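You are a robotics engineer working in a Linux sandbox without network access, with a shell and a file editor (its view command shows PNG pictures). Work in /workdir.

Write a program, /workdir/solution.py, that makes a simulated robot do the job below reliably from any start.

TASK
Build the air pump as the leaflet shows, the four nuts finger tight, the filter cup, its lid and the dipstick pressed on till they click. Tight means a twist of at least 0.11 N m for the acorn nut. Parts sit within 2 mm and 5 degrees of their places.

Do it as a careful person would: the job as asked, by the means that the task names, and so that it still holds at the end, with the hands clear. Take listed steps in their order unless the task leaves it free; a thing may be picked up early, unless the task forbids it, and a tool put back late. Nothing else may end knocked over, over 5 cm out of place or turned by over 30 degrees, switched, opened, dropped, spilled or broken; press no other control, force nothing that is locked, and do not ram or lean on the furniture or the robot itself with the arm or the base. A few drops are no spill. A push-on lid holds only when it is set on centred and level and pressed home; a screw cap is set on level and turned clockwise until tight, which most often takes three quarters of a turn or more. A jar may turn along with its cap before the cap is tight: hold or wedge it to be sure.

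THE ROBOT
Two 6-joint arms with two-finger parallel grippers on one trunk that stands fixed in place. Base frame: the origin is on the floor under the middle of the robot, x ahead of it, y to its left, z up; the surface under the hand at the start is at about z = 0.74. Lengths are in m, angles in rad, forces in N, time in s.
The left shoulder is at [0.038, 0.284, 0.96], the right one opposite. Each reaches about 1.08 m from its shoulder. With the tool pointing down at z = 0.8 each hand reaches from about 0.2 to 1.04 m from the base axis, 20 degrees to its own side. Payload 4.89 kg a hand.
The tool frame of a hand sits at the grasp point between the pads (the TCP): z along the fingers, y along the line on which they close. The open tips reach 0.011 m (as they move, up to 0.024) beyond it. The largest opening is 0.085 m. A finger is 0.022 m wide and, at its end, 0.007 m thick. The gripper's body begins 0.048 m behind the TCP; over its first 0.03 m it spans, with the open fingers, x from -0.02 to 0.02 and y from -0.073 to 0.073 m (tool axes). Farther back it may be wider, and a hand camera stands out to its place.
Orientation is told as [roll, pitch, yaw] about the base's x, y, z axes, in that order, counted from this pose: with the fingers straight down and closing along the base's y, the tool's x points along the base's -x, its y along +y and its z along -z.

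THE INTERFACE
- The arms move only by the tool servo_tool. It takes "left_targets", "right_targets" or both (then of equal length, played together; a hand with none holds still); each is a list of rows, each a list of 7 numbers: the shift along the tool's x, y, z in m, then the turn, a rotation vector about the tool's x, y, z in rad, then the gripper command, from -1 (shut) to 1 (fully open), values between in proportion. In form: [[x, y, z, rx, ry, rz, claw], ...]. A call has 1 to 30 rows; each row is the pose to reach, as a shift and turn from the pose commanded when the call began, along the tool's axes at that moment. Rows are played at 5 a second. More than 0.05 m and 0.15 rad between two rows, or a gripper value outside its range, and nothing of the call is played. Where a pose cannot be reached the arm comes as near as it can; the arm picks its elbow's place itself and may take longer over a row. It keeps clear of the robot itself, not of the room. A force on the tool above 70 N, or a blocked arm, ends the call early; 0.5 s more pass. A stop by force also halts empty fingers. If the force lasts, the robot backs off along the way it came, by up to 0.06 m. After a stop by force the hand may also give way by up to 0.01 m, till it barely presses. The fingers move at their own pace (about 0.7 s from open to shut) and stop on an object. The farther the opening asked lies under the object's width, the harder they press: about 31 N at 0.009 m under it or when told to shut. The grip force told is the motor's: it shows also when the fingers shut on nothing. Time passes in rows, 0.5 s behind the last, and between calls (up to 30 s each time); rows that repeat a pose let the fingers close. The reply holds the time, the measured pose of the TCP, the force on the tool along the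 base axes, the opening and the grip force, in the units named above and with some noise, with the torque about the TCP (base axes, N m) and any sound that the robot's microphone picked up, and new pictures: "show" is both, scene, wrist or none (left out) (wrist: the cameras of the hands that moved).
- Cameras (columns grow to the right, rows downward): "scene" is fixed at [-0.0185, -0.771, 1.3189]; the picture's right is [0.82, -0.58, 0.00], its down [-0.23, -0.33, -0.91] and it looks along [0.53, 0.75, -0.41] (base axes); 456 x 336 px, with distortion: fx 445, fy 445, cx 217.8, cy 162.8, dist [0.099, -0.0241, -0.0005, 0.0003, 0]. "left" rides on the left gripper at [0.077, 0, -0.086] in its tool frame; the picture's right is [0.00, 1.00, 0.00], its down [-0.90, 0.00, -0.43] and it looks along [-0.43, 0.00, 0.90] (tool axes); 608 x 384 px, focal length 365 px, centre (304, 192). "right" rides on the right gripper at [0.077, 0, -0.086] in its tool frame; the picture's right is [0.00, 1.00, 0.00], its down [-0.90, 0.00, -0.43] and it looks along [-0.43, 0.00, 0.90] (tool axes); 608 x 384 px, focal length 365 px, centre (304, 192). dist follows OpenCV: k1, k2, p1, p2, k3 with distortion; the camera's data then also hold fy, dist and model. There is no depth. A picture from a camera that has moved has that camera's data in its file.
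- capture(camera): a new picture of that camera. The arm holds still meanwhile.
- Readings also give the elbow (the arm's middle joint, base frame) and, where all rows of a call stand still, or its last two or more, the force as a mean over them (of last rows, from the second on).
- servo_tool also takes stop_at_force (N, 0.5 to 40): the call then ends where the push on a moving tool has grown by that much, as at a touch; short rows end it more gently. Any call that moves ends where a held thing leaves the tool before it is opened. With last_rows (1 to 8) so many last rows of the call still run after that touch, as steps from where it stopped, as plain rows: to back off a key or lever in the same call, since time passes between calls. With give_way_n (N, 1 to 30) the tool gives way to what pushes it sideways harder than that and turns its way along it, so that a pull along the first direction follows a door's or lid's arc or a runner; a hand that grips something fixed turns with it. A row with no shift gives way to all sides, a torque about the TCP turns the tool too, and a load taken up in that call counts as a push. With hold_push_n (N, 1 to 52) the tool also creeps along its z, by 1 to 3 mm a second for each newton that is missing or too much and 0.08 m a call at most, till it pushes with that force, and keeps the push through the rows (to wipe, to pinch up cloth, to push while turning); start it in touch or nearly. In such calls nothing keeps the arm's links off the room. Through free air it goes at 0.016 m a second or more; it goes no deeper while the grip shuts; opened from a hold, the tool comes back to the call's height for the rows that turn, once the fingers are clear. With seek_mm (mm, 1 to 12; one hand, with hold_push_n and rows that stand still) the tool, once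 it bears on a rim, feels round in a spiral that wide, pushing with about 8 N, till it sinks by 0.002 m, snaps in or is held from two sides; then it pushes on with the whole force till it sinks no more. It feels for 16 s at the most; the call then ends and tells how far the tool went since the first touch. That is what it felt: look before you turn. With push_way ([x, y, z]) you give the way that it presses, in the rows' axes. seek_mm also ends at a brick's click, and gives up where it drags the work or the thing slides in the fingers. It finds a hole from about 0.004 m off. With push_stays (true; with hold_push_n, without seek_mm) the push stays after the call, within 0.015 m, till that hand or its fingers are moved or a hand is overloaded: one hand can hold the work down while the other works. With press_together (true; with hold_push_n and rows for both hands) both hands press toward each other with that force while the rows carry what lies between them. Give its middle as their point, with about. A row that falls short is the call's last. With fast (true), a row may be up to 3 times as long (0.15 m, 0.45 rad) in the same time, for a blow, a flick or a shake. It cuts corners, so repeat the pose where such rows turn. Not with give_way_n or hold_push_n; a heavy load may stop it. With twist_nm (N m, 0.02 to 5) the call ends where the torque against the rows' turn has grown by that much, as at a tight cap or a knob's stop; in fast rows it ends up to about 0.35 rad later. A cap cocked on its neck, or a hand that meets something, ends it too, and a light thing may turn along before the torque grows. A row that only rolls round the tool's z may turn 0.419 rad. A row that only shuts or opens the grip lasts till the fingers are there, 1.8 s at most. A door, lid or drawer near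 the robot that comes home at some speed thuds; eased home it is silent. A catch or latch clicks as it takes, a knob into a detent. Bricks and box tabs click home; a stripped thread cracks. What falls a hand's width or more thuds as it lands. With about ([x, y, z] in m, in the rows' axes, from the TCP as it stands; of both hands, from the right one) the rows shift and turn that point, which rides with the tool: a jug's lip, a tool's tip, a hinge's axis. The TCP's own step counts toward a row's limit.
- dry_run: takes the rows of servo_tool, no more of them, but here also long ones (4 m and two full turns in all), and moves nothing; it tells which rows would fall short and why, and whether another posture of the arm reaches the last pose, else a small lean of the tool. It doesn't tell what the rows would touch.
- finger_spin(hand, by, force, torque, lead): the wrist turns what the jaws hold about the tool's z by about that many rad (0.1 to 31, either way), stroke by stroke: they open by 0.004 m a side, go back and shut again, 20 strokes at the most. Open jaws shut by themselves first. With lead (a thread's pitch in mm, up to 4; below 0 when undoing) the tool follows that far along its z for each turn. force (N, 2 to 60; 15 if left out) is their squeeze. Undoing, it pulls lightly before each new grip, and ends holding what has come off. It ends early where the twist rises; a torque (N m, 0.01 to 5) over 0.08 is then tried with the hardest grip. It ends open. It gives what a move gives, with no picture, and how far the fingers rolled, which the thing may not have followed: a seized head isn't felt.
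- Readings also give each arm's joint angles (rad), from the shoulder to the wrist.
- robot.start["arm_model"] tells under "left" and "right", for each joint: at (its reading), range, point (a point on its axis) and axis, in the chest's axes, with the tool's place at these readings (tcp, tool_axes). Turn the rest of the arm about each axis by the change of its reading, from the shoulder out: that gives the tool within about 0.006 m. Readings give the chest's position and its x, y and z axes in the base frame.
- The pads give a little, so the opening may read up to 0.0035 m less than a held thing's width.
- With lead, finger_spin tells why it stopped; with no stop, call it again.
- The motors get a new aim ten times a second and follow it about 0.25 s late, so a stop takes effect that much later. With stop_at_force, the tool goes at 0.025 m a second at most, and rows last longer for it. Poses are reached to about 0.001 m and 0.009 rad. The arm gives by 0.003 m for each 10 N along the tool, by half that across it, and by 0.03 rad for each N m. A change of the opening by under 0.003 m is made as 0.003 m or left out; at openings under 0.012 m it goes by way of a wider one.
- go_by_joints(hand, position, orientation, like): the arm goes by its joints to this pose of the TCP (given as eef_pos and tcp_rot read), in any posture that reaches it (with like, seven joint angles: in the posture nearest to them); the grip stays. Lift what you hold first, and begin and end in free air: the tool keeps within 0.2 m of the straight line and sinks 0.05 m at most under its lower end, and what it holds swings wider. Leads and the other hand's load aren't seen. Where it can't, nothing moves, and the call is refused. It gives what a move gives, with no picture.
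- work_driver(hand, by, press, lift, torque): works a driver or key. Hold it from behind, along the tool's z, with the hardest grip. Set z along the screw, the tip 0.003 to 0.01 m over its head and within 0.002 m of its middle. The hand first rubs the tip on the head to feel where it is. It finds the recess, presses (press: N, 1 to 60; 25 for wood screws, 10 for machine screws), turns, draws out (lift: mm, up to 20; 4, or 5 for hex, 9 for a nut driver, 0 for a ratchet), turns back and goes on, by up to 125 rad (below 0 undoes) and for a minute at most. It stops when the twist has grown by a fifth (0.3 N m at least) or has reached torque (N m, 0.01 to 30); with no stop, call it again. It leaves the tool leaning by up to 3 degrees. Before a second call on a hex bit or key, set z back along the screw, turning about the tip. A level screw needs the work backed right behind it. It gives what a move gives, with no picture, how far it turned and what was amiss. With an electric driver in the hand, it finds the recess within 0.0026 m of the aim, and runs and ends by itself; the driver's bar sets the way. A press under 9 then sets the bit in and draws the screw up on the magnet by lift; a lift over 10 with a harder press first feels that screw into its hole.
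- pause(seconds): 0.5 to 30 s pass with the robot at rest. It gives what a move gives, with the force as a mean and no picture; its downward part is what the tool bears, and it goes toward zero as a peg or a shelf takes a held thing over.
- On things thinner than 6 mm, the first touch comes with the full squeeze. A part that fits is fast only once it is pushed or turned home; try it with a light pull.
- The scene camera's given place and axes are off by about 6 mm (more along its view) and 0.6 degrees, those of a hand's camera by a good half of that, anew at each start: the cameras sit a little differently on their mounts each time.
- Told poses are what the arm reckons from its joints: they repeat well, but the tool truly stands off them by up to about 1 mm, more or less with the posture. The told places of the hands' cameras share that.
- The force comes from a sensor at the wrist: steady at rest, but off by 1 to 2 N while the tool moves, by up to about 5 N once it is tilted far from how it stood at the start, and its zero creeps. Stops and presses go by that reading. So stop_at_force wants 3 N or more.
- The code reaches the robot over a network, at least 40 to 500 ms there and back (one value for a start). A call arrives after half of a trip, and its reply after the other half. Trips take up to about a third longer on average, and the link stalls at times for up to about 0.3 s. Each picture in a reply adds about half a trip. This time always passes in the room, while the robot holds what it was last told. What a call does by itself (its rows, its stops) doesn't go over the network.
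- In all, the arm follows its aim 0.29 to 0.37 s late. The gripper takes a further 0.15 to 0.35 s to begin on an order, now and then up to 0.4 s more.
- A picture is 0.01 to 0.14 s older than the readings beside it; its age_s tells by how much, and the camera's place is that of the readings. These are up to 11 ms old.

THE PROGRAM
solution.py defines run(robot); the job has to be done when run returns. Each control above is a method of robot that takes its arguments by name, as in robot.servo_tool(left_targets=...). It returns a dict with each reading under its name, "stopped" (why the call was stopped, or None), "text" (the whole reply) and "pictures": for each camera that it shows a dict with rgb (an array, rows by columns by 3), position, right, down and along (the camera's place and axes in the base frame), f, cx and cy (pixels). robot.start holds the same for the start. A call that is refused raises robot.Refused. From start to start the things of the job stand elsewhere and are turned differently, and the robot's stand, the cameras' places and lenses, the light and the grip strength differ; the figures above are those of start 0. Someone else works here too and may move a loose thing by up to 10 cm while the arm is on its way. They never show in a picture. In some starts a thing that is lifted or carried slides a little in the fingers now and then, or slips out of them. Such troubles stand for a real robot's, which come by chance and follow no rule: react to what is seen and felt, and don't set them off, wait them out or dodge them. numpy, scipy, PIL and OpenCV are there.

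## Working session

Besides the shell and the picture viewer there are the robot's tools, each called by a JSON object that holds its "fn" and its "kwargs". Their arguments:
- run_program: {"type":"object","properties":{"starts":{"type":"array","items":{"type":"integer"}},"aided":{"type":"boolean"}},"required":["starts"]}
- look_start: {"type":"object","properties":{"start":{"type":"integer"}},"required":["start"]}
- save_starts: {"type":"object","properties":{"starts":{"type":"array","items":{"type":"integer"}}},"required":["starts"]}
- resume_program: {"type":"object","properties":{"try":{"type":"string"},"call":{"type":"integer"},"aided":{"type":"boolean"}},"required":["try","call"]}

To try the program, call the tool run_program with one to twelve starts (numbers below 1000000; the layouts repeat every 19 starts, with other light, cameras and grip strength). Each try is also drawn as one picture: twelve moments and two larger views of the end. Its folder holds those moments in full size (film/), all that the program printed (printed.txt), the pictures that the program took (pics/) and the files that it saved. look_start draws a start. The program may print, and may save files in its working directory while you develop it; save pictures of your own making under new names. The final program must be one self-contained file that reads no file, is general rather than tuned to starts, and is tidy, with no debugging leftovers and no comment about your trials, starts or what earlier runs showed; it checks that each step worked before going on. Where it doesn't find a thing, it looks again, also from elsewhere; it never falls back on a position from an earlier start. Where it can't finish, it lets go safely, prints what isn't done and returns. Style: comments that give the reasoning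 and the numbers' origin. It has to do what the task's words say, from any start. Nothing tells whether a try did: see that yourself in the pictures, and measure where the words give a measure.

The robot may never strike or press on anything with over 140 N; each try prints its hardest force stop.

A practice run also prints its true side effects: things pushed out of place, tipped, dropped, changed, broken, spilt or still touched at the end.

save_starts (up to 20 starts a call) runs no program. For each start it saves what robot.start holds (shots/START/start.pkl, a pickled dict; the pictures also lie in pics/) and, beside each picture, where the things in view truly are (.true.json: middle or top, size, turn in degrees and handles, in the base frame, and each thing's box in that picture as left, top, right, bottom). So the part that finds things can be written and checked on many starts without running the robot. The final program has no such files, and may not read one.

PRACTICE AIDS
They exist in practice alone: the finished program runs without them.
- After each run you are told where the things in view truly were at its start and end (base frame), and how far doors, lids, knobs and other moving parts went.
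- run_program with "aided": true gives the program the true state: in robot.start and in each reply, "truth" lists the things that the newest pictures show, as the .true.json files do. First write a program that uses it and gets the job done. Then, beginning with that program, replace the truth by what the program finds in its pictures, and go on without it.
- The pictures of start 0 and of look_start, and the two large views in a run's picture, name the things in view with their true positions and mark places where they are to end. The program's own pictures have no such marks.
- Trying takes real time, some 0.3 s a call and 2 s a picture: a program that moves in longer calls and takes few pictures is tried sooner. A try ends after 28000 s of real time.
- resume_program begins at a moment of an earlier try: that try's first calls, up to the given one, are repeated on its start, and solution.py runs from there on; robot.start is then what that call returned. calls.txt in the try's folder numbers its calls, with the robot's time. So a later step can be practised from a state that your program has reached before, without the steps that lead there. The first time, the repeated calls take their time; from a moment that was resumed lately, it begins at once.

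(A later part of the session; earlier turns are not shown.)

```bash
cd /workdir && cat src/c_vision.py
```

```text
# ---------------------------------------------------------------------------------------------
# Seeing. Things are measured by fitting the edges of their shapes to the edges in pictures.
# ---------------------------------------------------------------------------------------------
def ring(diameter, z, x=0.0, y=0.0, corners=24):
    """A level circle, or a regular polygon; in mm like all outlines."""
    angles = np.arange(corners) * 2 * np.pi / corners
    return np.c_[x + diameter / 2 * np.cos(angles), y + diameter / 2 * np.sin(angles), np.full(corners, z)]


def slab(width, length, rounding, z, x=0.0, y=0.0):
    """A level rectangle with rounded corners."""
    points = []
    for quarter, (right, ahead) in enumerate([(1, 1), (-1, 1), (-1, -1), (1, -1)]):
        for angle in (quarter + np.linspace(0, 1, 4)) * np.pi / 2:
            points.append((x + right * (width / 2 - rounding) + rounding * np.cos(angle),
                           y + ahead * (length / 2 - rounding) + rounding * np.sin(angle), z))
    return np.array(points)


def prism(outline, top):
    return np.vstack([outline, np.c_[outline[:, :2], np.full(len(outline), top)]])


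def lathe(*steps, x=0.0, y=0.0):
    """A round body from pairs of diameter and height."""
    return np.vstack([ring(diameter, z, x, y) for diameter, z in steps])


class Shape:
    """Convex bodies, whose outlines show, and rims drawn on them.

    `holes` are rims that have another colour inside; `screens` are bodies that only hide.
    """

    def __init__(self, bodies, rims=(), holes=(), screens=()):
        self.bodies = [np.array(body, float) * MM for body in bodies]
        self.holes = [np.array(hole, float) * MM for hole in holes]
        self.rims = [np.array(rim, float) * MM for rim in rims] + self.holes
        self.planes = [np.unique(ConvexHull(body).equations.round(6), axis=0)
                       for body in self.bodies + [np.array(body, float) * MM for body in screens]]
        self.corners = np.vstack(self.bodies + self.rims)

    def hides(self, eye, points, margin=0.25 * MM):
        """Which points lie behind or in a body that is shrunk by `margin`; all in the shape's frame."""
        hidden = np.zeros(len(points), bool)
        for planes in self.planes:
            start = points @ planes[:, :3].T + planes[:, 3] + margin
            rate = planes[:, :3] @ eye + planes[:, 3] + margin - start
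            crossing = -start / np.where(np.abs(rate) < 1e-9, 1e-9, rate)
            enter = np.where(rate < -1e-9, crossing, 0).max(1, initial=0)
            leave = np.where(rate > -1e-9, crossing, 1).min(1, initial=1)
            hidden |= enter < leave
        return hidden

    def edges(self, view, frame, spacing=2.0):
        """Points on the edges that face the camera, `spacing` pixels apart, and their directions."""
        loops = list(self.rims)
        for body in self.bodies:
            pixels = view.pixels(apply(frame, body)).astype(np.float32)
            loops.append(body[cv2.convexHull(pixels, returnPoints=False)[:, 0]])
        points, directions = [], []
        for loop in loops:
            loop = np.vstack([loop, loop[:1]])
            run = np.r_[0, np.cumsum(np.linalg.norm(np.diff(view.pixels(apply(frame, loop)), axis=0), axis=1))]
            count = int(np.clip(run[-1] / spacing, 6, 300))
            place = np.interp((np.arange(count) + 0.5) / count * run[-1], run, np.arange(len(loop)))
            side = np.minimum(place.astype(int), len(loop) - 2)
            directions.append(loop[side + 1] - loop[side])
            points.append(loop[side] + (place - side)[:, None] * directions[-1])
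        points, directions = np.vstack(points), unit(np.vstack(directions))
        shown = ~self.hides(apply(inverse(frame), view.eye), points)
        return apply(frame, points[shown]), directions[shown] @ frame[:3, :3].T


def sample(image, pixels):
    """The image's values at fractional pixels, an array of any shape that ends in (column, row)."""
    grid = pixels.astype(np.float32).reshape(len(pixels), -1, 2)
    values = cv2.remap(image, grid, None, cv2.INTER_LINEAR, borderMode=cv2.BORDER_CONSTANT)
    return values.reshape(pixels.shape[:-1] + image.shape[2:])


# Ranges of hue (degrees, -60 to 300), saturation and brightness, with the bench top as grey 1.
PAINTS = {
    "green": ((130, 175), (0.2, 1), (0.3, 9)),
    "red": ((-12, 7), (0.4, 1), (0.15, 9)),
    "orange": ((6, 18), (0.5, 1), (0.4, 9)),
    "copper": ((15, 36), (0.45, 1), (0.3, 9)),          # the board's wood has its hue, but is paler
    "wood": ((14, 32), (0.25, 0.52), (0.3, 9)),
    "brass": ((30, 65), (0.32, 1), (0.15, 9)),          # also the yellow of element and dipstick
    "blue": ((195, 240), (0.33, 1), (0.2, 9)),
    "pump blue": ((203, 230), (0.25, 0.7), (0.2, 1.2)),
    "black": ((-60, 300), (0, 0.35), (0, 0.6)),
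    "dark grey": ((-60, 300), (0, 0.25), (0.2, 0.62)),
    "glint": ((-60, 300), (0, 0.5), (1.5, 9)),          # a shiny face that mirrors the lamp
    "metal": ((-60, 300), (0, 0.27), (0.52, 9)),
    "steel": ((-60, 300), (0, 0.3), (0.1, 9)),          # polished, so as dark as what it mirrors
}


class View:
    """A picture with its camera's pose. `rgb` is balanced so that the bench top is a grey of 128."""

    def __init__(self, rgb, camera, focal, centre, free):
        self.rgb, self.camera, self.focal, self.centre, self.free = rgb, camera, focal, centre, free
        self.slope = [cv2.Scharr(rgb, cv2.CV_32F, dx, 1 - dx, scale=1 / 32) for dx in (1, 0)]
        # Most of a picture is plain, so the median slope is the grain; an edge has to stand out of it.
        slopes = np.linalg.norm(self.slope[0][::3, ::3], axis=2)[free[::3, ::3] > 0]
        self.faint = 2.0 + 2 * float(np.median(np.append(slopes, 1)))

    @property
    def eye(self):
        return self.camera[:3, 3]

    def paints(self):
        """For each pixel, one bit for each of the paints that it may be."""
        hsv = cv2.cvtColor(self.rgb / 128, cv2.COLOR_RGB2HSV)
        hsv[..., 0] = (hsv[..., 0] + 60) % 360 - 60
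        return sum((cv2.inRange(hsv, *np.array(ranges, float).T) > 0).astype(np.uint16) << bit
                   for bit, ranges in enumerate(PAINTS.values()))

    def paint(self, name, cut=lambda image: image):
        """1 where the picture, or a cut of it, has this colour; else 0."""
        return (cut(self.paints) >> list(PAINTS).index(name) & 1) * cut(self.free)

    def outline(self, shape, frame, corner=(0, 0), size=None):
        """The shape drawn into a window of the picture: 1 in its holes, 2 on the rest of it."""
        drawing = np.zeros(self.free.shape if size is None else size[::-1], np.uint8)
        for value, loops in ((2, shape.bodies), (1, shape.holes)):
            for loop in loops:
                sixteenths = np.clip((self.pixels(apply(frame, loop)) - corner) * 16, -5e4, 5e4).astype(np.int32)
                cv2.fillConvexPoly(drawing, cv2.convexHull(sixteenths), value, shift=4)
        return drawing

    def window(self, shape, frame, paint):
        """The shape's drawing with 8 pixels round it, and the free, painted and glinting pixels there."""
        pixels = np.clip(self.pixels(apply(frame, shape.corners)), -200, 800)
        corner = np.floor(pixels.min(0)).astype(int) - 8
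        size = tuple(map(int, np.ceil(pixels.max(0)) + 8 - corner))
        cut = functools.partial(cv2.warpAffine, M=np.c_[np.eye(2), -corner], dsize=size, flags=cv2.INTER_NEAREST)
        return self.outline(shape, frame, corner, size), cut(self.free), self.paint(paint, cut), self.paint("glint", cut)

    def colouring(self, shape, frame, paint):
        """The paint's share inside a shape and in a margin round it."""
        drawing, free, painted, glint = self.window(shape, frame, paint)
        inside = cv2.erode(drawing, np.ones((3, 3))) == 2
        near, wide = (cv2.dilate(drawing, np.ones((width, width))) > 0 for width in (5, 13))
        # Glints may be of any colour, so they count little against the paint.
        counted = (free - 0.8 * glint * (1 - painted))[inside].sum()
        return painted[inside].sum() / max(counted, 1), painted[wide & ~near].sum() / max((wide & ~near).sum(), 1)

    def centred(self, shape, frame, paint):
        """The pose shifted level, so that the shape lies on the middle of its patch of paint."""
        for _ in range(2):
            drawing, free, painted, glint = self.window(shape, frame, paint)
            patch = np.argwhere((painted > 0) & (cv2.dilate(drawing, np.ones((7, 7))) > 0) | (glint * drawing > 0))
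            drawn = np.argwhere(drawing * free == 2)
            if len(patch) and len(drawn):
                pixel = self.pixels(frame[:3, 3]) + (patch.mean(0) - drawn.mean(0))[::-1]
                frame = pose(self.on_level(pixel, frame[2, 3]), frame[:3, :3])
        return frame

    def pixels(self, points):
        local = (np.asarray(points) - self.eye) @ self.camera[:3, :3]
        return self.centre + self.focal * local[..., :2] / np.maximum(local[..., 2:], 0.005)

    def on_level(self, pixels, height):
        """Where the rays through these pixels meet a level plane."""
        flat = (np.asarray(pixels, float) - self.centre) / self.focal
        rays = np.concatenate([flat, np.ones(flat.shape[:-1] + (1,))], -1) @ self.camera[:3, :3].T
        return self.eye + rays * (height - self.eye[2]) / np.minimum(rays[..., 2:], -0.05)

    def match(self, shape, frame, spread):
        """Pairs the shape's edges with the picture's, searching about twice `spread` pixels each way.

        Gives the points; how many pixels each moves across its edge per m; how many pixels off
        the picture's edge lies; and how distinct that edge is, from 0 to 1.
        """
        points, directions = shape.edges(self, frame)
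        pixels = self.pixels(points)
        shown = sample(self.free, pixels) > 0.5 if len(points) else np.zeros(0, bool)
        points, directions, pixels = points[shown], directions[shown], pixels[shown]
        if not len(points):
            return points, points, np.zeros(0), np.zeros(0)
        along = unit(self.pixels(points + 0.1 * MM * directions) - pixels)
        normal = along[:, ::-1] * (1, -1)
        reach = int(2 * spread + 2)
        offsets = np.arange(-reach, reach + 1)
        grid = pixels[:, None] + offsets[:, None] * normal[:, None]
        dx, dy = (sample(slope, grid) for slope in self.slope)
        power = ((dx * normal[:, 0, None, None] + dy * normal[:, 1, None, None]) ** 2).sum(2)
        # An edge that runs another way than the shape's counts for less.
        strength = np.sqrt(power) * power / ((dx ** 2 + dy ** 2).sum(2) + 1e-6)
        before, here, after = strength[:, :-2], strength[:, 1:-1], strength[:, 2:]
        peak = offsets[1:-1] + np.clip(0.5 * (after - before) / np.maximum(2 * here - before - after, 1e-6), -0.5, 0.5)
        distinct = np.where((here >= before) & (here >= after), here ** 2 / (here ** 2 + self.faint ** 2), 0)
        distinct *= sample(self.free, grid)[:, 1:-1]
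        best = np.argmax(distinct * here ** 0.3 * np.exp(-0.5 * (peak / spread) ** 2), 1)
        index = np.arange(len(points)), best
        depth = (points - self.eye) @ self.camera[:3, 2]
        local = np.c_[normal * self.focal, -((pixels - self.centre) * normal).sum(1)] / depth[:, None]
        return points, local @ self.camera[:3, :3].T, peak[index], distinct[index]

    def support(self, shape, frame):
        """The share of the shape's edges that the picture shows within a pixel."""
        _, _, off, distinct = self.match(shape, frame, 1.0)
        return float((distinct * np.exp(-0.5 * off ** 2)).sum() / max(len(off), 1))

    def scan(self, shape, frame):
        """How well the shape's edges agree with the picture's when its origin is put at each pixel.

        The outline is only slid, not drawn anew, so this serves for shifts that are small, or level
        in a view from straight above.
        """
        points, directions = shape.edges(self, frame, 1.5)
        pixels = self.pixels(points)
        along = unit(self.pixels(points + 0.1 * MM * directions) - pixels) @ (1, 1j)
        spots = np.rint(pixels - self.pixels(frame[:3, 3])).astype(int)
        low, high = np.minimum(spots.min(0), 0), np.maximum(spots.max(0), 0)
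        stencil = np.zeros((high - low + 1)[::-1], complex)
        np.add.at(stencil, tuple((spots - low).T[::-1]), -along ** 2 / len(spots))
        return sum(cv2.filter2D(field, -1, part.astype(np.float32), anchor=tuple(map(int, -low)),
                                borderType=cv2.BORDER_CONSTANT)
                   for field, part in zip(self.grain, (stencil.real, stencil.imag)))

    def grain(self):
        """The edges' directions as cosine and sine of twice their angle, so that the sign drops out."""
        dx, dy = self.slope
        scale = self.free / ((dx ** 2 + dy ** 2).sum(2) + 2 * self.faint ** 2)
        return [cv2.GaussianBlur(part * scale, (0, 0), 0.8) for part in ((dx ** 2 - dy ** 2).sum(2), 2 * (dx * dy).sum(2))]

    def slide(self, shape, frame, reach):
        """The pose shifted across the picture, by up to `reach` pixels, to where its edges agree best."""
        scores = self.scan(shape, frame)
        shifts = np.dstack(np.indices(scores.shape)[::-1]) - self.pixels(frame[:3, 3])
        near = np.linalg.norm(shifts, axis=2) <= reach
        if not near.any():
            return frame
        depth = (frame[:3, 3] - self.eye) @ self.camera[:3, 2]
        return shifted(frame, self.camera[:3, :2] @ shifts[near][scores[near].argmax()] * depth / self.focal)


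class HandView(View):
    """A hand camera's picture, with the tool pose and the opening at which it was taken."""

    def __init__(self, picture, position, gap, mount):
        # The camera's axes are told more steadily than the tool's angles, so they give the turn.
        left, _, right = np.linalg.svd(np.c_[picture["right"], picture["down"], picture["along"]])
        self.tool, self.gap = pose(position, left @ right @ CAMERA_MOUNT[:3, :3].T), gap
        rgb = cv2.GaussianBlur(picture["rgb"].astype(np.float32), (0, 0), 0.7)
        logs = np.log(rgb[::4, ::4].reshape(-1, 3) + 4)
        grey = (np.ptp(logs, axis=1) < 0.3) & (logs.mean(1) > np.log(60))
        if grey.any():
            rgb *= 128 / np.exp(np.median(logs[grey], 0))
        free = np.pad(np.ones(np.subtract(rgb.shape[:2], 6), np.float32), 3)
        centre = np.array([picture["cx"], picture["cy"]]) - 0.5          # pixels count from their middles
        super().__init__(rgb, self.tool @ mount, picture["f"], centre, free)

    def mask(self, shape, frame):
        """Leaves out what lies behind a shape."""
        self.free = self.free * (cv2.dilate(self.outline(shape, frame), np.ones((5, 5))) == 0)
        return self

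    def mask_fingers(self):
        return self.mask(finger_shape(self.gap, whole=True), self.tool)


def finger_shape(gap, whole=False):
    """The two pads in the tool frame; `whole` adds what carries them."""
    def box(x, y, z):
        return np.array(list(itertools.product(x, y, z)), float)

    tip = [(side * (7.6 + 3 * np.cos(angle)), -3.6 + 3 * np.sin(angle))
           for side in (1, -1) for angle in np.linspace(0, np.pi / 2, 4)]
    bodies = [np.array([(x, y, z) for x, z in tip + [(10.6, -37.2), (-10.6, -37.2)] for y in (0.15, 7.25)])]
    if whole:
        bodies += [box((-11, 11), (0, 7.5), (-38, 0)), box((-8, 8), (7, 14), (-45, -7)),
                   np.vstack([box((-14, 14), (3, 22), (-60, -35)), box((-14, 14), (3, 45), (-60, -48))])]
    side_face = box((10.6,), (2.1, 7.25), (-37.2, -3.6))[[0, 1, 3, 2]]
    place = np.array([0, gap / 2, tip_reach(gap)]) / MM
    return Shape(*([(loop + place) * (1, side, 1) for loop in loops for side in (1, -1)]
                   for loops in (bodies, [side_face])))


FAR = 100.0         # from this high there is no perspective to speak of


def overhead(views, low, high, height, pitch):
    """The views pieced together as one from far above, true for what lies at this height."""
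    x, y = np.arange(low[0], high[0], pitch), np.arange(high[1], low[1], -pitch)[:, None]
    size = len(x), len(y)
    rgb, source, nearest = np.zeros((len(y), len(x), 3), np.float32), np.zeros(size[::-1], np.uint8), np.full(size[::-1], 9.0)
    for number, view in enumerate(views, 1):
        # Takes a pixel of the new view to its spot, seen from the camera, and on to the camera's pixel.
        spots = np.array([(pitch, 0, low[0]), (0, -pitch, high[1]), (0, 0, height)]) - np.outer(view.eye, (0, 0, 1))
        lens = np.array([(view.focal, 0, view.centre[0]), (0, view.focal, view.centre[1]), (0, 0, 1)])
        warp = functools.partial(cv2.warpPerspective, M=lens @ view.camera[:3, :3].T @ spots, dsize=size,
                                 flags=cv2.INTER_LINEAR | cv2.WARP_INVERSE_MAP)
        # Each spot is taken from the view that sees it most nearly from above.
        slant = np.hypot(x - view.eye[0], y - view.eye[1]) / (view.eye[2] - height)
        ahead = (x - view.eye[0]) * view.camera[0, 2] + (y - view.eye[1]) * view.camera[1, 2] + spots[2, 2] * view.camera[2, 2] > 0
        take = (warp(view.free) > 0.99) & ahead & (slant < nearest)
        rgb[take], source[take], nearest[take] = warp(view.rgb)[take], number, slant[take]
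    seams = cv2.morphologyEx(source, cv2.MORPH_GRADIENT, np.ones((3, 3))) > 0
    return View(rgb, pose((low[0], high[1], height + FAR), UPSIDE_DOWN), FAR / pitch, np.zeros(2),
                ((source > 0) & ~seams).astype(np.float32))


def peaks(scores, least, apart, most):
    """The pixels of a score map's highest local maxima."""
    rows, columns = np.nonzero((scores > least) & (scores >= cv2.dilate(scores, np.ones((apart, apart)))))
    found = []
    for index in np.argsort(-scores[rows, columns]):
        pixel = np.array([columns[index], rows[index]])
        if all(np.abs(pixel - other).max() > apart / 2 for other in found):
            found.append(pixel)
            if len(found) == most:
                break
    return found


def twist_rows(points, slopes, pivot):
    """How the edges move in the picture per shift and per turn about `pivot`."""
    return np.c_[slopes, np.cross(points - pivot, slopes)]


def weigh(off, distinct, spread):
    """Edges that lie far off are likely other edges, and count for little."""
    return distinct / (1 + (off / (0.7 * spread)) ** 2) ** 2


def fit(shape, frame, views, play, spreads=(3, 2, 1.5, 1, 1), axes=UPRIGHT):
    """Moves a pose till the shape's edges lie on the pictures' edges.

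    `play` tells by how much it may be off, along and about the three `axes`; 0 holds it.
    """
    freedom, moved = np.kron(np.eye(2), axes) * play, np.zeros(6)
    for spread in spreads:
        normal, pull = np.eye(6), -moved
        for view in views:
            points, slopes, off, distinct = view.match(shape, frame, spread)
            rows = twist_rows(points, slopes, frame[:3, 3]) @ freedom
            weighted = rows.T * weigh(off, distinct, spread)
            normal, pull = normal + weighted @ rows, pull + weighted @ off
        step = np.linalg.solve(normal, pull)
        moved += step
        step = freedom @ step
        frame = pose(frame[:3, 3] + step[:3], turn(*step[3:]) @ frame[:3, :3])
    return frame


def rough_mount(views):
    """The camera's place on the hand to about 1 mm, from where the open fingers show."""
    # The fingers stay where they are from view to view, while the edges behind them fade in the mean.
    first = views[0]
    view = View(np.mean([each.rgb for each in views], 0), np.eye(4), first.focal, first.centre, first.free)
    fingers, tries = finger_shape(first.gap), []
    for depth in np.arange(-18, 19, 2) * MM:
        tool = view.slide(fingers, view.slide(fingers, pose((0, 0, depth)) @ inverse(CAMERA_MOUNT), 60), 15)
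        tries.append(fit(fingers, tool, [view], (0.003, 0.003, 0.003, 0, 0, 0.005), (4, 3, 2, 1.5, 1)))
    return inverse(max(tries, key=lambda tool: view.support(fingers, tool)))


def calibrate(shape, frame, views):
    """Fits an upright thing's pose and the camera's mount together, to the thing and the fingers."""
    play = np.array([0.01, 0.01, 0.01, 0, 0, 0.05, 0.004, 0.004, 0.004, 0.008, 0.008, 0.008])
    moved, fingers, mount = np.zeros(12), finger_shape(views[0].gap), rough_mount(views)
    for number, spread in enumerate((1.5, 1.5, 2, 1.5, 1, 1, 1)):
        normal, pull = np.eye(12), -moved
        for view in views:
            view.camera = view.tool @ mount
            for seen, at, loose in ((shape, frame, 1), (fingers, view.tool, 0)):
                # At first the outline may lie nearer to wrong edges than to its own, so these are
                # picked where it suits each view alone.
                suited = at
                if number < 2 and loose:
                    suited = fit(seen, view.slide(seen, at, 25), [view], (0.005,) * 3 + (0.01,) * 3)
                points, slopes, off, distinct = view.match(seen, suited, spread)
                drawn = apply(at @ inverse(suited), points)
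                camera_rows = -twist_rows(drawn, slopes, view.eye) @ np.kron(np.eye(2), view.camera[:3, :3])
                rows = np.c_[loose * twist_rows(drawn, slopes, frame[:3, 3]), camera_rows] * play
                weighted = rows.T * weigh(off, distinct, spread)
                normal, pull = normal + weighted @ rows, pull + weighted @ (off + ((points - drawn) * slopes).sum(1))
        step = np.linalg.solve(normal, pull)
        moved += step
        step *= play
        frame = pose(frame[:3, 3] + step[:3], turn(*step[3:6]) @ frame[:3, :3])
        mount = mount @ pose(step[6:9], turn(*step[9:]))
    for view in views:
        view.camera = view.tool @ mount
    return frame, mount
```

```bash
cd /workdir && cat src/d_parts.py src/e_bench.py
```

```text
# ---------------------------------------------------------------------------------------------
# The kit. A part's frame is at the middle of its underside, turned as it sits on the pump. The
# pump's frame is on the bench under the piston, with x toward the flywheel.
# ---------------------------------------------------------------------------------------------
STUDS = [(19.5, 31), (-19.5, -31), (19.5, -31), (-19.5, 31)]        # crosswise, as nuts are tightened
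DECK, STUD_TOP, TUBE, TUBE_TOP, POCKET, SPIGOT = 84.5, 195.4, -52.3, 61.2, 11.6, 4.0
PUMP = Shape(
    [prism(slab(114, 140.2, 1, 0, x=-11.1), 6.3), lathe((109.4, 50.6), (109.4, 65.9))[:, ::-1] + (0, 0, 58.1)]
    + [lathe((7.7, DECK), (7.7, STUD_TOP - 1.3), (5.2, STUD_TOP), x=x, y=y) for x, y in STUDS],
    rims=[slab(58.1, 82.3, 7.8, DECK), ring(32, 134.8), ring(11.9, TUBE_TOP, TUBE), ring(21.8, TUBE_TOP, TUBE)]
    + [ring(5.2, STUD_TOP, x, y) for x, y in STUDS]
    + [ring(6.5, 8.6, x, y) for x in (-56.2, 34.1) for y in (60.4, -60.4)],
    screens=[np.vstack([slab(76, 100, 14, 6), slab(76, 100, 14, 76), slab(64, 88, 10, DECK - 0.5)]),
             lathe((36, 100), (36, 134.5)), lathe((21.8, 0), (21.8, TUBE_TOP), x=TUBE)])


def pump_above(height):
    """What there is of the studs and the piston above a height in mm."""
    posts = [(7.7, STUD_TOP, x, y) for x, y in STUDS] + [(36, 134.8, 0, 0)]
    return [Shape([lathe((size, height), (size, top), x=x, y=y)]) for size, top, x, y in posts if top > height]


@dataclasses.dataclass(eq=False)
class Kind:
    name: str
    shape: Shape
    paint: str
    turns: int                  # in how many turns about its axis it is the same; 0 for a round one
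    width: float                # mm between the pads, which close along its x
    waist: float                # mm: the height at which the pads take it
    depths: tuple               # mm by which the finger tips may reach past the waist, the best first
    rests: tuple = (UPRIGHT,)   # the ways it is laid out, or stood
    tumbles: tuple = ()         # further ways in which it may lie after a fall
    count: int = 1
    levels: tuple = (0, 9)      # mm over the bench at which it may rest, the likeliest first
    crosswise: float = None     # mm between pads that close along its y, where that is another grip
    face: Shape = None          # the flat outline by which it is sought, if not by its colour

    @property
    def height(self):
        return self.shape.corners[:, 2].max()

    @property
    def thin(self):
        return self.height < 3 * MM

    def same_turns(self):
        """The turns about its axis that leave it as it is."""
        count = self.turns or 24
        return np.array([pose(axes=turn(z=2 * np.pi * step / count)) for step in range(count)])

    def balls(self):
        return np.vstack([box_balls(x, y, z, 9, 1) for x, y, z, _ in self.boxes()])

    def turned(self, frame, rotation):
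        """A pose turned about the part's waist."""
        waist = frame[:3, 2] * self.waist * MM
        return pose(frame[:3, 3] + waist - rotation @ waist, rotation @ frame[:3, :3])

    def levelled(self, frame):
        """The nearest pose in which it can rest on a level top."""
        # Seen from the part, a round one may have any side up.
        spins = self.same_turns[:, :3, :3] if self.turns else [turn(z=bearing(frame[2, :3]) + side) for side in (-np.pi / 2, np.pi / 2)]
        ups = np.array([frame[:3, :3] @ spin @ rest[2] for rest in self.rests + self.tumbles for spin in spins])
        up = ups[ups[:, 2].argmax()]
        return self.turned(frame, turn(*unit(np.cross(up, UP)) * angle_between(up, UP)))

    def resting(self, rest, spot, yaw):
        """Its pose when it rests with its waist over a spot of a level surface."""
        axes = turn(z=yaw) @ rest
        waist = axes[:, 2] * self.waist * MM * (1, 1, 0)
        return pose(spot - waist - (self.shape.corners @ axes[2]).min() * UP, axes)

    def boxes(self):
        """Its bodies as ranges in mm with a rounding."""
        for body in self.shape.bodies:
            low, high = body.min(0) / MM, body.max(0) / MM
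            radius = np.linalg.norm(body[:, :2] / MM - (low + high)[:2] / 2, axis=1).max()
            yield *zip(low, high), (high - low)[:2].min() / 2 if radius < 0.51 * (high - low)[:2].max() else 0


def flat(*loops):
    return Shape([], loops)


PLATE_FACE = flat(slab(58, 82, 8, 0), *(ring(9.2, 0, x, y) for x, y in STUDS))


def plate(name, paint, thickness, pockets, depths, bores=None, waist=None, extras=(), **more):
    """A part with the stack's outline and the four holes for the studs.

    `pockets` are the further holes in its top, as diameter and place; `bores` those in its
    underside, where that looks different.
    """
    def holes(others, z):
        return [ring(9.2, z, x, y) for x, y in STUDS] + [ring(size, z, 0, y) for size, y in others]

    shape = Shape([prism(slab(58, 82, 8, 0), thickness), *extras], [slab(58, 82, 8, thickness)] if thickness > 5 else [],
                  holes(pockets, thickness) + (holes(bores, 0) if bores else []))
    return Kind(name, shape, paint, 1 if extras else 2, 58, thickness / 2 if waist is None else waist, depths,
                crosswise=None if extras else 82, face=PLATE_FACE, **more)


def pair(diameter):
    return [(diameter, POCKET), (diameter, -POCKET)]


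def valve(name, paint):
    return Kind(name, Shape([lathe((16.7, 0), (16.7, 13.5)), lathe((5, 13.5), (5, 15.7))], [ring(16.7, 13.5)]),
                paint, 0, 16.7, 9.5, (5.5, 3.5, 2), tumbles=(ON_SIDE, turn(x=-155 * DEG)))      # the last on its nub


def nut_shape():
    foot, shoulder = ring(16.2, 0, corners=6), ring(16.2, 12.5, corners=6)
    dome = lathe((13, 12.5), *[(13 * np.cos(angle), 13.5 + 6.5 * np.sin(angle)) for angle in np.linspace(0, 1.4, 5)])
    flats = [[foot[side - 1], foot[side], shoulder[side], shoulder[side - 1]] for side in (0, 2, 4)]
    return Shape([np.vstack([foot, shoulder]), dome], flats)


NIPPLE = [lathe(*steps)[:, [0, 2, 1]] * (1, -1, 1) + (0, 0, 11.5)
          for steps in ([(14, 41), (14, 46)], [(7.5, 46), (7.5, 57.6)])]
RACKED = (21, 9, 0)         # on the board's rails, on the board, on the bench
OVERTURNED = (ON_SIDE, UPSIDE_DOWN)
BASE_GASKET = plate("base gasket", "green", 1.5, [(40.2, 0)], (8.5, 5.5, 3), levels=RACKED)
CYLINDER = plate("finned cylinder", "red", 60, [(44.6, 0)], (12, 4), waist=50, tumbles=(ON_SIDE, turn(y=np.pi / 2)))
COPPER_GASKET = plate("copper gasket", "copper", 2, [(41.2, 0)], (8.5, 5.5, 3), levels=RACKED)
VALVE_PLATE = plate("valve plate", "metal", 8, pair(18.2), (10, 6, 3), pair(12), tumbles=OVERTURNED, levels=RACKED)
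INTAKE_VALVE, OUTLET_VALVE = valve("intake valve", "blue"), valve("outlet valve", "brass")
HEAD_GASKET = plate("head gasket", "dark grey", 1.5, pair(19.5), (8.5, 5.5, 3), levels=RACKED)
HEAD = plate("cylinder head", "metal", 26, [], (12, 9, 5, 2), pair(19.5), waist=18, tumbles=OVERTURNED,
             extras=[lathe((12.2, 26), (12.2, 33.2), y=SPIGOT), *NIPPLE])
WASHER = Kind("washer", Shape([lathe((16.6, 0), (16.6, 1.6))], holes=[ring(9, 1.6)]), "steel", 0, 16.8, 0.8,
              (7.2, 4), count=4, levels=(19, 9, 0), face=flat(ring(16.6, 0), ring(9, 0)))
HALF_WASHER = flat(ring(16.6, 0.8)[[*range(-6, 6), *range(6, -6, -1)]])
NUT = Kind("acorn nut", nut_shape(), "brass", 6, 16.2, 9.5, (6.5, 4, 2.5, 1.5), (ON_SIDE, UPRIGHT), count=4, crosswise=14)
CUP = Kind("filter cup", Shape([lathe((43, 0), (43, 10)), lathe((38.6, 10), (38.6, 18.5))], [ring(32.5, 18.5), ring(12, 0)]),
           "black", 0, 43, 6, (5, 3, 1.5), tumbles=OVERTURNED)
ELEMENT = Kind("filter element", Shape([lathe((30, 0), (30, 23))], [ring(30, 23)], [ring(13.5, 23)]),
               "brass", 0, 30, 17, (6, 4, 2), tumbles=(ON_SIDE,))
LID = Kind("filter lid", Shape([lathe((44.8, 0), (44.8, 27.5), (42, 29))], [ring(42, 29), ring(39, 0)]),
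           "orange", 0, 44.8, 18, (7, 3), tumbles=OVERTURNED)
DIPSTICK = Kind("dipstick", Shape([lathe((3.8, 0), (3.8, 38.5)), lathe((11.5, 38.5), (11.5, 46)),
                                   lathe((20, 46), (20, 63))]), "brass", 0, 20, 55, (9, 6, 3), (ON_SIDE,))
KINDS = [BASE_GASKET, CYLINDER, COPPER_GASKET, VALVE_PLATE, INTAKE_VALVE, OUTLET_VALVE, HEAD_GASKET, HEAD,
         WASHER, NUT, CUP, ELEMENT, LID, DIPSTICK]


@dataclasses.dataclass(eq=False)
class Part:
    kind: Kind
    frame: np.ndarray
    score: float = 0.0

    @property
    def waist(self):
        return apply(self.frame, (0, 0, self.kind.waist * MM))

    @property
    def lying(self):
        return self.frame[2, 2] < 0.5

    @property
    def upturned(self):
        return self.frame[2, 2] < -0.5

    def solids(self):
        return [block(self.frame, *box) for box in self.kind.boxes()]
# ---------------------------------------------------------------------------------------------
# The bench: what stands on it, and how it is found in pictures
# ---------------------------------------------------------------------------------------------
PEGS = (100, 50, 0, -50)                                    # mm along the strip
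RACKS = list(itertools.product((47.5, -47.5), (57.5, -57.5)))     # mm on the board
RAILS = [(x, y + side) for x, y in RACKS for side in (27, -27)]
SURE = 0.45         # true parts score 0.6 to 0.95, the best false matches about 0.3


class Agreement:
    """How well a flat outline agrees with an overhead view at each spot, turned its best way."""

    def __init__(self, mosaic, face, yaws):
        self.mosaic = mosaic
        maps = np.array([mosaic.scan(face, pose(mosaic.eye - FAR * UP, turn(z=yaw))) for yaw in yaws])
        self.scores, self.yaws = maps.max(0), np.array(yaws)[maps.argmax(0)]

    def best(self, most, weight):
        return [pose(self.mosaic.on_level((column, row), self.mosaic.eye[2] - FAR), turn(z=self.yaws[row, column]))
                for column, row in peaks(self.scores * weight, 0.12, 9, most)]


class Bench:
    def __init__(self, pump):
        self.pump = pump
        self.height = pump[2, 3]
        self.loose, self.built = [], []
        self.fallen = set()         # the kinds of which a part may have tumbled
        self.board = self.strip = None
        self.fixed = [block(pump, (-600, 900), (-1500, 1500), (-50, 0)),           # the bench top
                      block(pump, (-68, 46), (-70, 70), (0, 6.5)),                 # base plate
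                      block(pump, (-37, 37), (-50, 50), (0, DECK), 12),            # crankcase
                      block(pump, (-12, 12), (-56, 56), (25, 60)),                 # its plugs
                      block(pump, (30, 52), (-12, 12), (46, 70)),                  # hub
                      block(pump @ pose((0, 0, 58.1 * MM), turn(y=np.pi / 2)), (-55, 55), (-55, 55), (50, 66), 55),
                      post(pump, TUBE, 0, 11, (0, TUBE_TOP)), post(pump, 0, 0, 18, (DECK, 135)),
                      *(post(pump, x, y, 4, (DECK, STUD_TOP)) for x, y in STUDS)]
        # Until they are measured, all that may stand beside and behind the pump is kept clear of.
        self.fittings = [block(pump, (-260, 90), (-700, 520), (0, 70)), block(pump, (90, 500), (-1200, 520), (0, 280))]

    def solids(self, without=(), loose=True, slack=0.0):
        parts = self.built + (self.loose if loose else [])
        return Solids(self.fixed + self.fittings + solids_of(part for part in parts if part not in without), slack)

    def lacking(self, kind):
        """How many parts of a kind are not accounted for."""
        return kind.count - sum(part.kind is kind for part in self.loose + self.built)

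    def racks(self, kind):
        """The poses in which a thin part lies raised: a plate on two rails, a washer on one or on a peg."""
        places = [(self.board, x, y, 21) for x, y in (RAILS if kind is WASHER else RACKS)]
        places += [(self.strip, 0, y, 19) for y in PEGS if kind is WASHER]
        return [frame @ pose(np.array(place) * MM) for frame, *place in places]

    def spot(self, x, y, z=0.0):
        return apply(self.pump, np.array([x, y, z]) * MM)

    def local(self, point):
        return apply(inverse(self.pump), point) / MM

    def overhead(self, views, level, pitch):
        """A view from above of all that the arms can reach of the bench, true for a level in mm."""
        return overhead(views, self.spot(-260, -580), self.spot(260, 560), self.height + level * MM, pitch * MM)

    def measure_fittings(self, views):
        """Finds the plates' board, the washers' strip and the feet of the two leaflet stands."""
        mosaic = self.overhead(views, 9, 2)
        yaws = bearing(self.pump[:, 0]) + np.arange(-12, 13, 2) * DEG
        fittings, frames = [], []
        for width, length in ((170, 220), (48, 250)):
            wood = cv2.blur(mosaic.paint("wood"), (width // 2, length // 2))
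            face = flat(slab(width, length, 1, 0))
            for board in frames:        # it would hold the strip's outline too
                wood[mosaic.outline(Shape([prism(slab(190, 240, 1, 0), 1)]), board) > 0] = 0
            found = Agreement(mosaic, face, yaws).best(1, (wood / max(wood.max(), 0.3)) ** 6)
            if not found:
                return False
            frame = shifted(fit(face, found[0], [mosaic], (0.005, 0.005, 0, 0, 0, 0.02)), -9 * MM * UP)
            fittings.append(block(frame, (-width / 2, width / 2), (-length / 2, length / 2), (0, 9)))
            frames.append(frame)
        # The board carries two rails for each plate, the strip four pegs for the washers and a tube.
        self.board, self.strip = frames
        fittings += [block(self.board, (x - 15, x + 15), (y - 3.5, y + 3.5), (0, 21)) for x, y in RAILS]
        fittings += [post(self.strip, 0, y, 6, (0, 19)) for y in PEGS] + [post(self.strip, 0, -100, 10.5, (0, 66))]
        mosaic = self.overhead(views, 0, 2)
        # The pump's leaflet leans back by 28 degrees.
        foot = self.stand_foot(mosaic, 235)
        fittings.append(block(foot @ pose(axes=turn(y=28 * DEG)), (-2, 200), (-220, 220), (-30, 305)))
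        # The one beside it shows its back: a thin foot, two ribs, and the sheet leaning over them.
        foot = self.stand_foot(mosaic, -220)
        fittings += [block(foot, (-2, 200), (-215, 215), (0, 4)),
                     block(foot @ pose((0.038, 0, 0.27), turn(y=-30 * DEG)), (-8, 12), (-220, 220), (-320, 6))]
        fittings += [block(foot @ pose(axes=turn(y=15 * DEG)), (7, 100), (y - 8, y + 8), (0, 230)) for y in (125, -125)]
        # Farther to the right stands another kit.
        self.fittings = fittings + [block(self.pump, (-230, 500), (-1200, -600), (0, 120)),
                                    block(self.pump, (90, 500), (-1200, -560), (0, 280))]
        return True

    def stand_foot(self, mosaic, y):
        """The clearest straight edge, 420 mm long, behind the row of fittings; as a pose at its middle."""
        along = np.arange(-245, 246, 5)[:, None] * MM
        yaws = bearing(self.pump[:, 0]) + np.arange(-14, 14.1, 0.4)[:, None] * DEG
        lines = np.array([along * heading(yaw + np.pi / 2) for yaw in yaws[:, 0]])
        feet = []
        for x in range(84, 230):
            points = self.spot(x, y) + lines
            cosine, sine = (sample(field, mosaic.pixels(points)) for field in mosaic.grain)
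            scores = cv2.blur(cosine * np.cos(2 * yaws) - sine * np.sin(2 * yaws), (85, 1))[:, 42:-42]
            line_number, middle = np.unravel_index(scores.argmax(), scores.shape)
            feet.append((scores.max(), pose(points[line_number, 42 + middle], turn(z=yaws[line_number, 0]))))
        # A printed frame runs just behind the edge, so the nearest of the clear lines counts. If
        # there is none, the stand is taken to be as near as it could stand.
        clear = 0.9 * max(0.55, *(score for score, _ in feet))
        return next((foot for score, foot in feet if score > clear), pose(self.spot(84, y), self.pump[:3, :3]))

    def good_views(self, kind, frame, views, solids):
        """The three nearest views that show most of a part."""
        low, high = kind.shape.corners.min(0), kind.shape.corners.max(0)
        probes = apply(frame, (low + high) / 2 + 0.35 * (high - low) * [(0, 0, 1), (1, 1, 1), (1, -1, 1), (-1, 1, 1), (-1, -1, 1)])
        chosen = []
        for view in sorted(views, key=lambda view: np.linalg.norm(view.eye - probes[0])):
            shown = sample(view.free, view.pixels(probes)) > 0.5
            if shown.sum() >= 4 and (shown & ~solids.hide(view.eye, probes)).sum() >= 4 and len(chosen) < 3:
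                chosen.append(view)
        return chosen

    def recognise(self, views, kinds, known=(), levels=None):
        """The parts of these kinds that the views show, apart from the known ones."""
        solids, maps = self.solids(loose=False), {}
        found = list(known)
        for attempt in range(3):
            wanted = [kind for kind in kinds if attempt < len(levels or kind.levels)
                      and sum(part.kind is kind for part in found + self.built) < kind.count]
            guesses, supports = [], Solids(self.fixed + self.fittings + solids_of(found + self.built))
            for kind in wanted:
                level = (levels or kind.levels)[attempt]
                starts = list(self.by_face(kind, views, level, maps)) if kind.face else []
                if not kind.face or kind is CYLINDER and kind in self.fallen:
                    starts += self.by_colour(kind, views, level, solids)
                for frames in starts:
                    x, y, _ = self.local(frames[0][:3, 3])
                    if not (-260 < x < 230 and abs(y) < 580) or any(clash(Part(kind, frames[0]), part) for part in found):
                        continue
                    seen = self.good_views(kind, frames[0], views, solids)
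                    if seen:
                        first = max((fitted(kind, frame, seen[:1], 0.1 * (frame is not frames[0] and kind.face is not None))
                                     for frame in frames), key=score_of)
                        if first.score > 0.3:
                            guesses.append(self.measure(kind, first.frame, seen, supports))
            # Washers come last, as the bright ring in the filter cup looks just like one.
            for part in sorted(guesses, key=lambda part: (part.kind is WASHER) - part.score):
                if (part.score > SURE and not any(clash(part, other) for other in found + self.built)
                        and sum(other.kind is part.kind for other in found + self.built) < part.kind.count):
                    found.append(part)
        return found[len(known):]

    def measure(self, kind, frame, views, supports):
        """A loose part from a pose near the true one, which may have it the wrong way round."""
        def evidence(part):
            # Both ways have much the same outline, so what counts is how much more they explain.
            matches = [view.match(kind.shape, part.frame, 1.0)[2:] for view in views]
            return sum((distinct * np.exp(-0.5 * off ** 2) - 0.35).sum() for off, distinct in matches)

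        fallen = kind in self.fallen
        part = locate(kind, frame, views, supports, fallen)
        flips = [pose(axes=turn(z=np.pi))] if kind.turns == 1 else []
        if fallen and any(rest[2, 2] < -0.5 for rest in kind.tumbles):
            flips.append(pose(kind.shape.bodies[0][:, 2].max() * UP, turn(y=np.pi)))
        for flip in flips:
            part = max(part, locate(kind, part.frame @ flip, views, supports, fallen), key=evidence)
        return part

    def by_face(self, kind, views, level, maps):
        """Lists of likely poses, one for each spot where the kind's flat outline seems to be."""
        pitch = 2 if kind.width > 30 else 1
        top = 6 * round((level + kind.shape.bodies[0][:, 2].max() / MM) / 6)
        if (kind.face, top) not in maps:
            yaws = np.arange(0, np.pi, 6 * DEG) if kind.turns else [0.0]
            maps[kind.face, top] = Agreement(self.overhead(views, top, pitch), kind.face, yaws)
        agreement = maps[kind.face, top]
        coloured = cv2.blur(agreement.mosaic.paint(kind.paint), (int(kind.width / pitch),) * 2)
        for frame in agreement.best(3 + kind.count, np.minimum(1, 2.5 * coloured)):
            frame[2, 3] = self.height + level * MM
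            frames, tilts = [frame], [heading(side) for side in np.arange(4) * np.pi / 2]
            if kind.levels is RACKED or kind.turns and kind in self.fallen:     # as one that slid off its rails
                frames += [frame @ pose(axes=turn(*0.33 * tilt)) for tilt in tilts]
            if kind is HEAD and kind in self.fallen:        # upside down, it rocks on its spigot
                frames += [kind.resting(turn(*0.25 * tilt) @ UPSIDE_DOWN, frame[:3, 3], bearing(frame[:, 0])) for tilt in tilts]
            yield frames

    def by_colour(self, kind, views, level, solids):
        """Lists of likely poses, one for each patch of the kind's colour that is thick enough."""
        patches, level = [], self.height + level * MM
        for view in sorted(views, key=lambda view: view.eye[2]):
            size = kind.width * MM * view.focal / (view.eye[2] - level)
            for pixel in peaks(cv2.GaussianBlur(view.paint(kind.paint), (0, 0), size / 3), 0.4, int(size), 12):
                spot = view.on_level(pixel, level + 10 * MM)
                patches.append((np.linalg.norm(spot - view.eye), spot - 10 * MM * UP, view))
        taken = []
        for _, spot, view in sorted(patches, key=lambda patch: patch[0]):
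            if any(np.linalg.norm(spot - other) < 8 * MM for other in taken):
                continue
            taken.append(spot)
            if solids.distances(spot[None] + 12 * MM * UP).min() < 0 or solids.hide(view.eye, spot + 12 * MM * UP)[0]:
                continue
            frames = [kind.resting(rest, spot, yaw * DEG) for rest in kind.rests + kind.tumbles * (kind in self.fallen)
                      for yaw in (range(0, 360, 20) if abs(rest[2, 2]) < 0.99 else (0, 30) if kind.turns else (0,))]
            frames = [view.centred(kind.shape, frame, kind.paint) for frame in frames]
            colourings = [view.colouring(kind.shape, frame, kind.paint) for frame in frames]
            merits = np.array([inside - around for inside, around in colourings])
            best = [frames[index] for index in np.argsort(-merits)[:5] if merits[index] > max(0.3, merits.max() - 0.15)]
            if best:
                yield best


def judge(kind, frame, views):
    """From 0 to 1: how well the views bear out a part's edges and colour."""
    scores = []
    for view in views:
        inside, around = view.colouring(kind.shape, frame, kind.paint)
        # A small part would also fit inside a larger one of its colour, but not with a clear margin.
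        scores.append(view.support(kind.shape, frame) * min(1, inside / 0.75) * (1 if kind.face else 1 - around))
    return float(np.mean(scores))


def fitted(kind, frame, views, slant=0.0, rising=True):
    """A part fitted to the views from a pose near the true one; its tilt may be off by `slant`."""
    rise = rising * (0.004 if kind.face or len(views) > 1 else 0.0005)
    spin = 0.3 if kind.turns or abs(frame[2, 2]) < 0.999 or slant else 0
    frame = fit(kind.shape, frame, views, (0.01, 0.01, rise, slant, slant, spin), (4, 3, 2, 1, 1))
    return Part(kind, frame, judge(kind, frame, views))


def locate(kind, frame, views, supports, fallen):
    """A loose part as it rests: level if that fits, else aslant, as on the edge of something."""
    def grounded(part, slant):
        """The part slid along the steepest line of sight, where it is least sure, to the nearest top that can bear it."""
        corners = apply(part.frame, kind.shape.corners)
        lowest = corners[corners[:, 2].argmin()]
        sight = min((unit(part.waist - view.eye) for view in views), key=lambda sight: sight[2])
        # Aslant it stands on its lowest corner; level it needs a top under its middle, or a plate two rails.
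        foot, reach = (lowest, 4 * MM) if slant else (part.waist, (26 if kind.width > 50 else 3) * MM)
        for rise in sorted(set(supports.tops(foot, 0.05) - lowest[2]), key=abs):
            shift = rise * sight / sight[2]
            under, near = (supports.tops(foot + shift, within) - lowest[2] - rise for within in (0, reach))
            if abs(rise) < 0.025 and (np.abs(near) < 0.1 * MM).any() and not ((under > MM) & (under < 0.013)).any():
                if abs(rise) < 4 * MM:
                    return Part(kind, shifted(part.frame, shift), part.score)
                found = fitted(kind, shifted(part.frame, shift), views, slant, False)
                return found if found.score > part.score - 0.15 else part
        return part

    level = grounded(fitted(kind, kind.levelled(frame), views), 0)
    wary = fallen and kind.width > 25       # large parts seldom land level, and their tilt shows well
    if level.score > (0.9 if wary else 0.75):
        return level
    starts = [frame] + [kind.turned(level.frame, turn(*0.3 * heading(side))) for side in np.arange(4) * np.pi / 2]
    aslant = grounded(max((fitted(kind, start, views, 0.2) for start in starts), key=score_of), 0.02)
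    # With its tilt free, an outline always fits a little better.
    return aslant if aslant.score > level.score + (0.03 if wary else 0.1) else level


def in_fingers(kind, frame, view):
    """A held part's pose, from a guess. Between the pads it can only shift and turn in their plane."""
    axes = view.tool[:3, :3]
    firm = fit(kind.shape, frame, [view], (0.0005, 0.0002, 0.0002, 0.003, 0.02, 0.003), (3, 2, 1.5, 1, 1), axes)
    # One view hardly tells a shift across the fingers from one along them. What slides is drawn
    # down by its weight, so that is tried, and believed only if it fits clearly better.
    slid = [fit(kind.shape, shifted(frame, -drop * UP), [view], (0.0003, 0.0002, 0.003, 0.003, 0.2, 0.003),
                (5, 3, 2, 1.5, 1, 1), axes) for drop in np.arange(0, 10, 2) * MM]
    return max([firm, *slid], key=lambda found: view.support(kind.shape, found) + 0.06 * (found is firm))


def solids_of(parts):
    return [solid for part in parts for solid in part.solids()]


def score_of(part):
    return part.score


def clash(part, other):
    """Whether two findings are of one thing, as they lie in each other."""
    margin = (4 if part.kind is other.kind else 0.3) * MM       # a thin part may lie on one of another kind
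    return any(Solids(a.solids()).distances(b.waist[None]).min() < margin for a, b in ((part, other), (other, part)))
```

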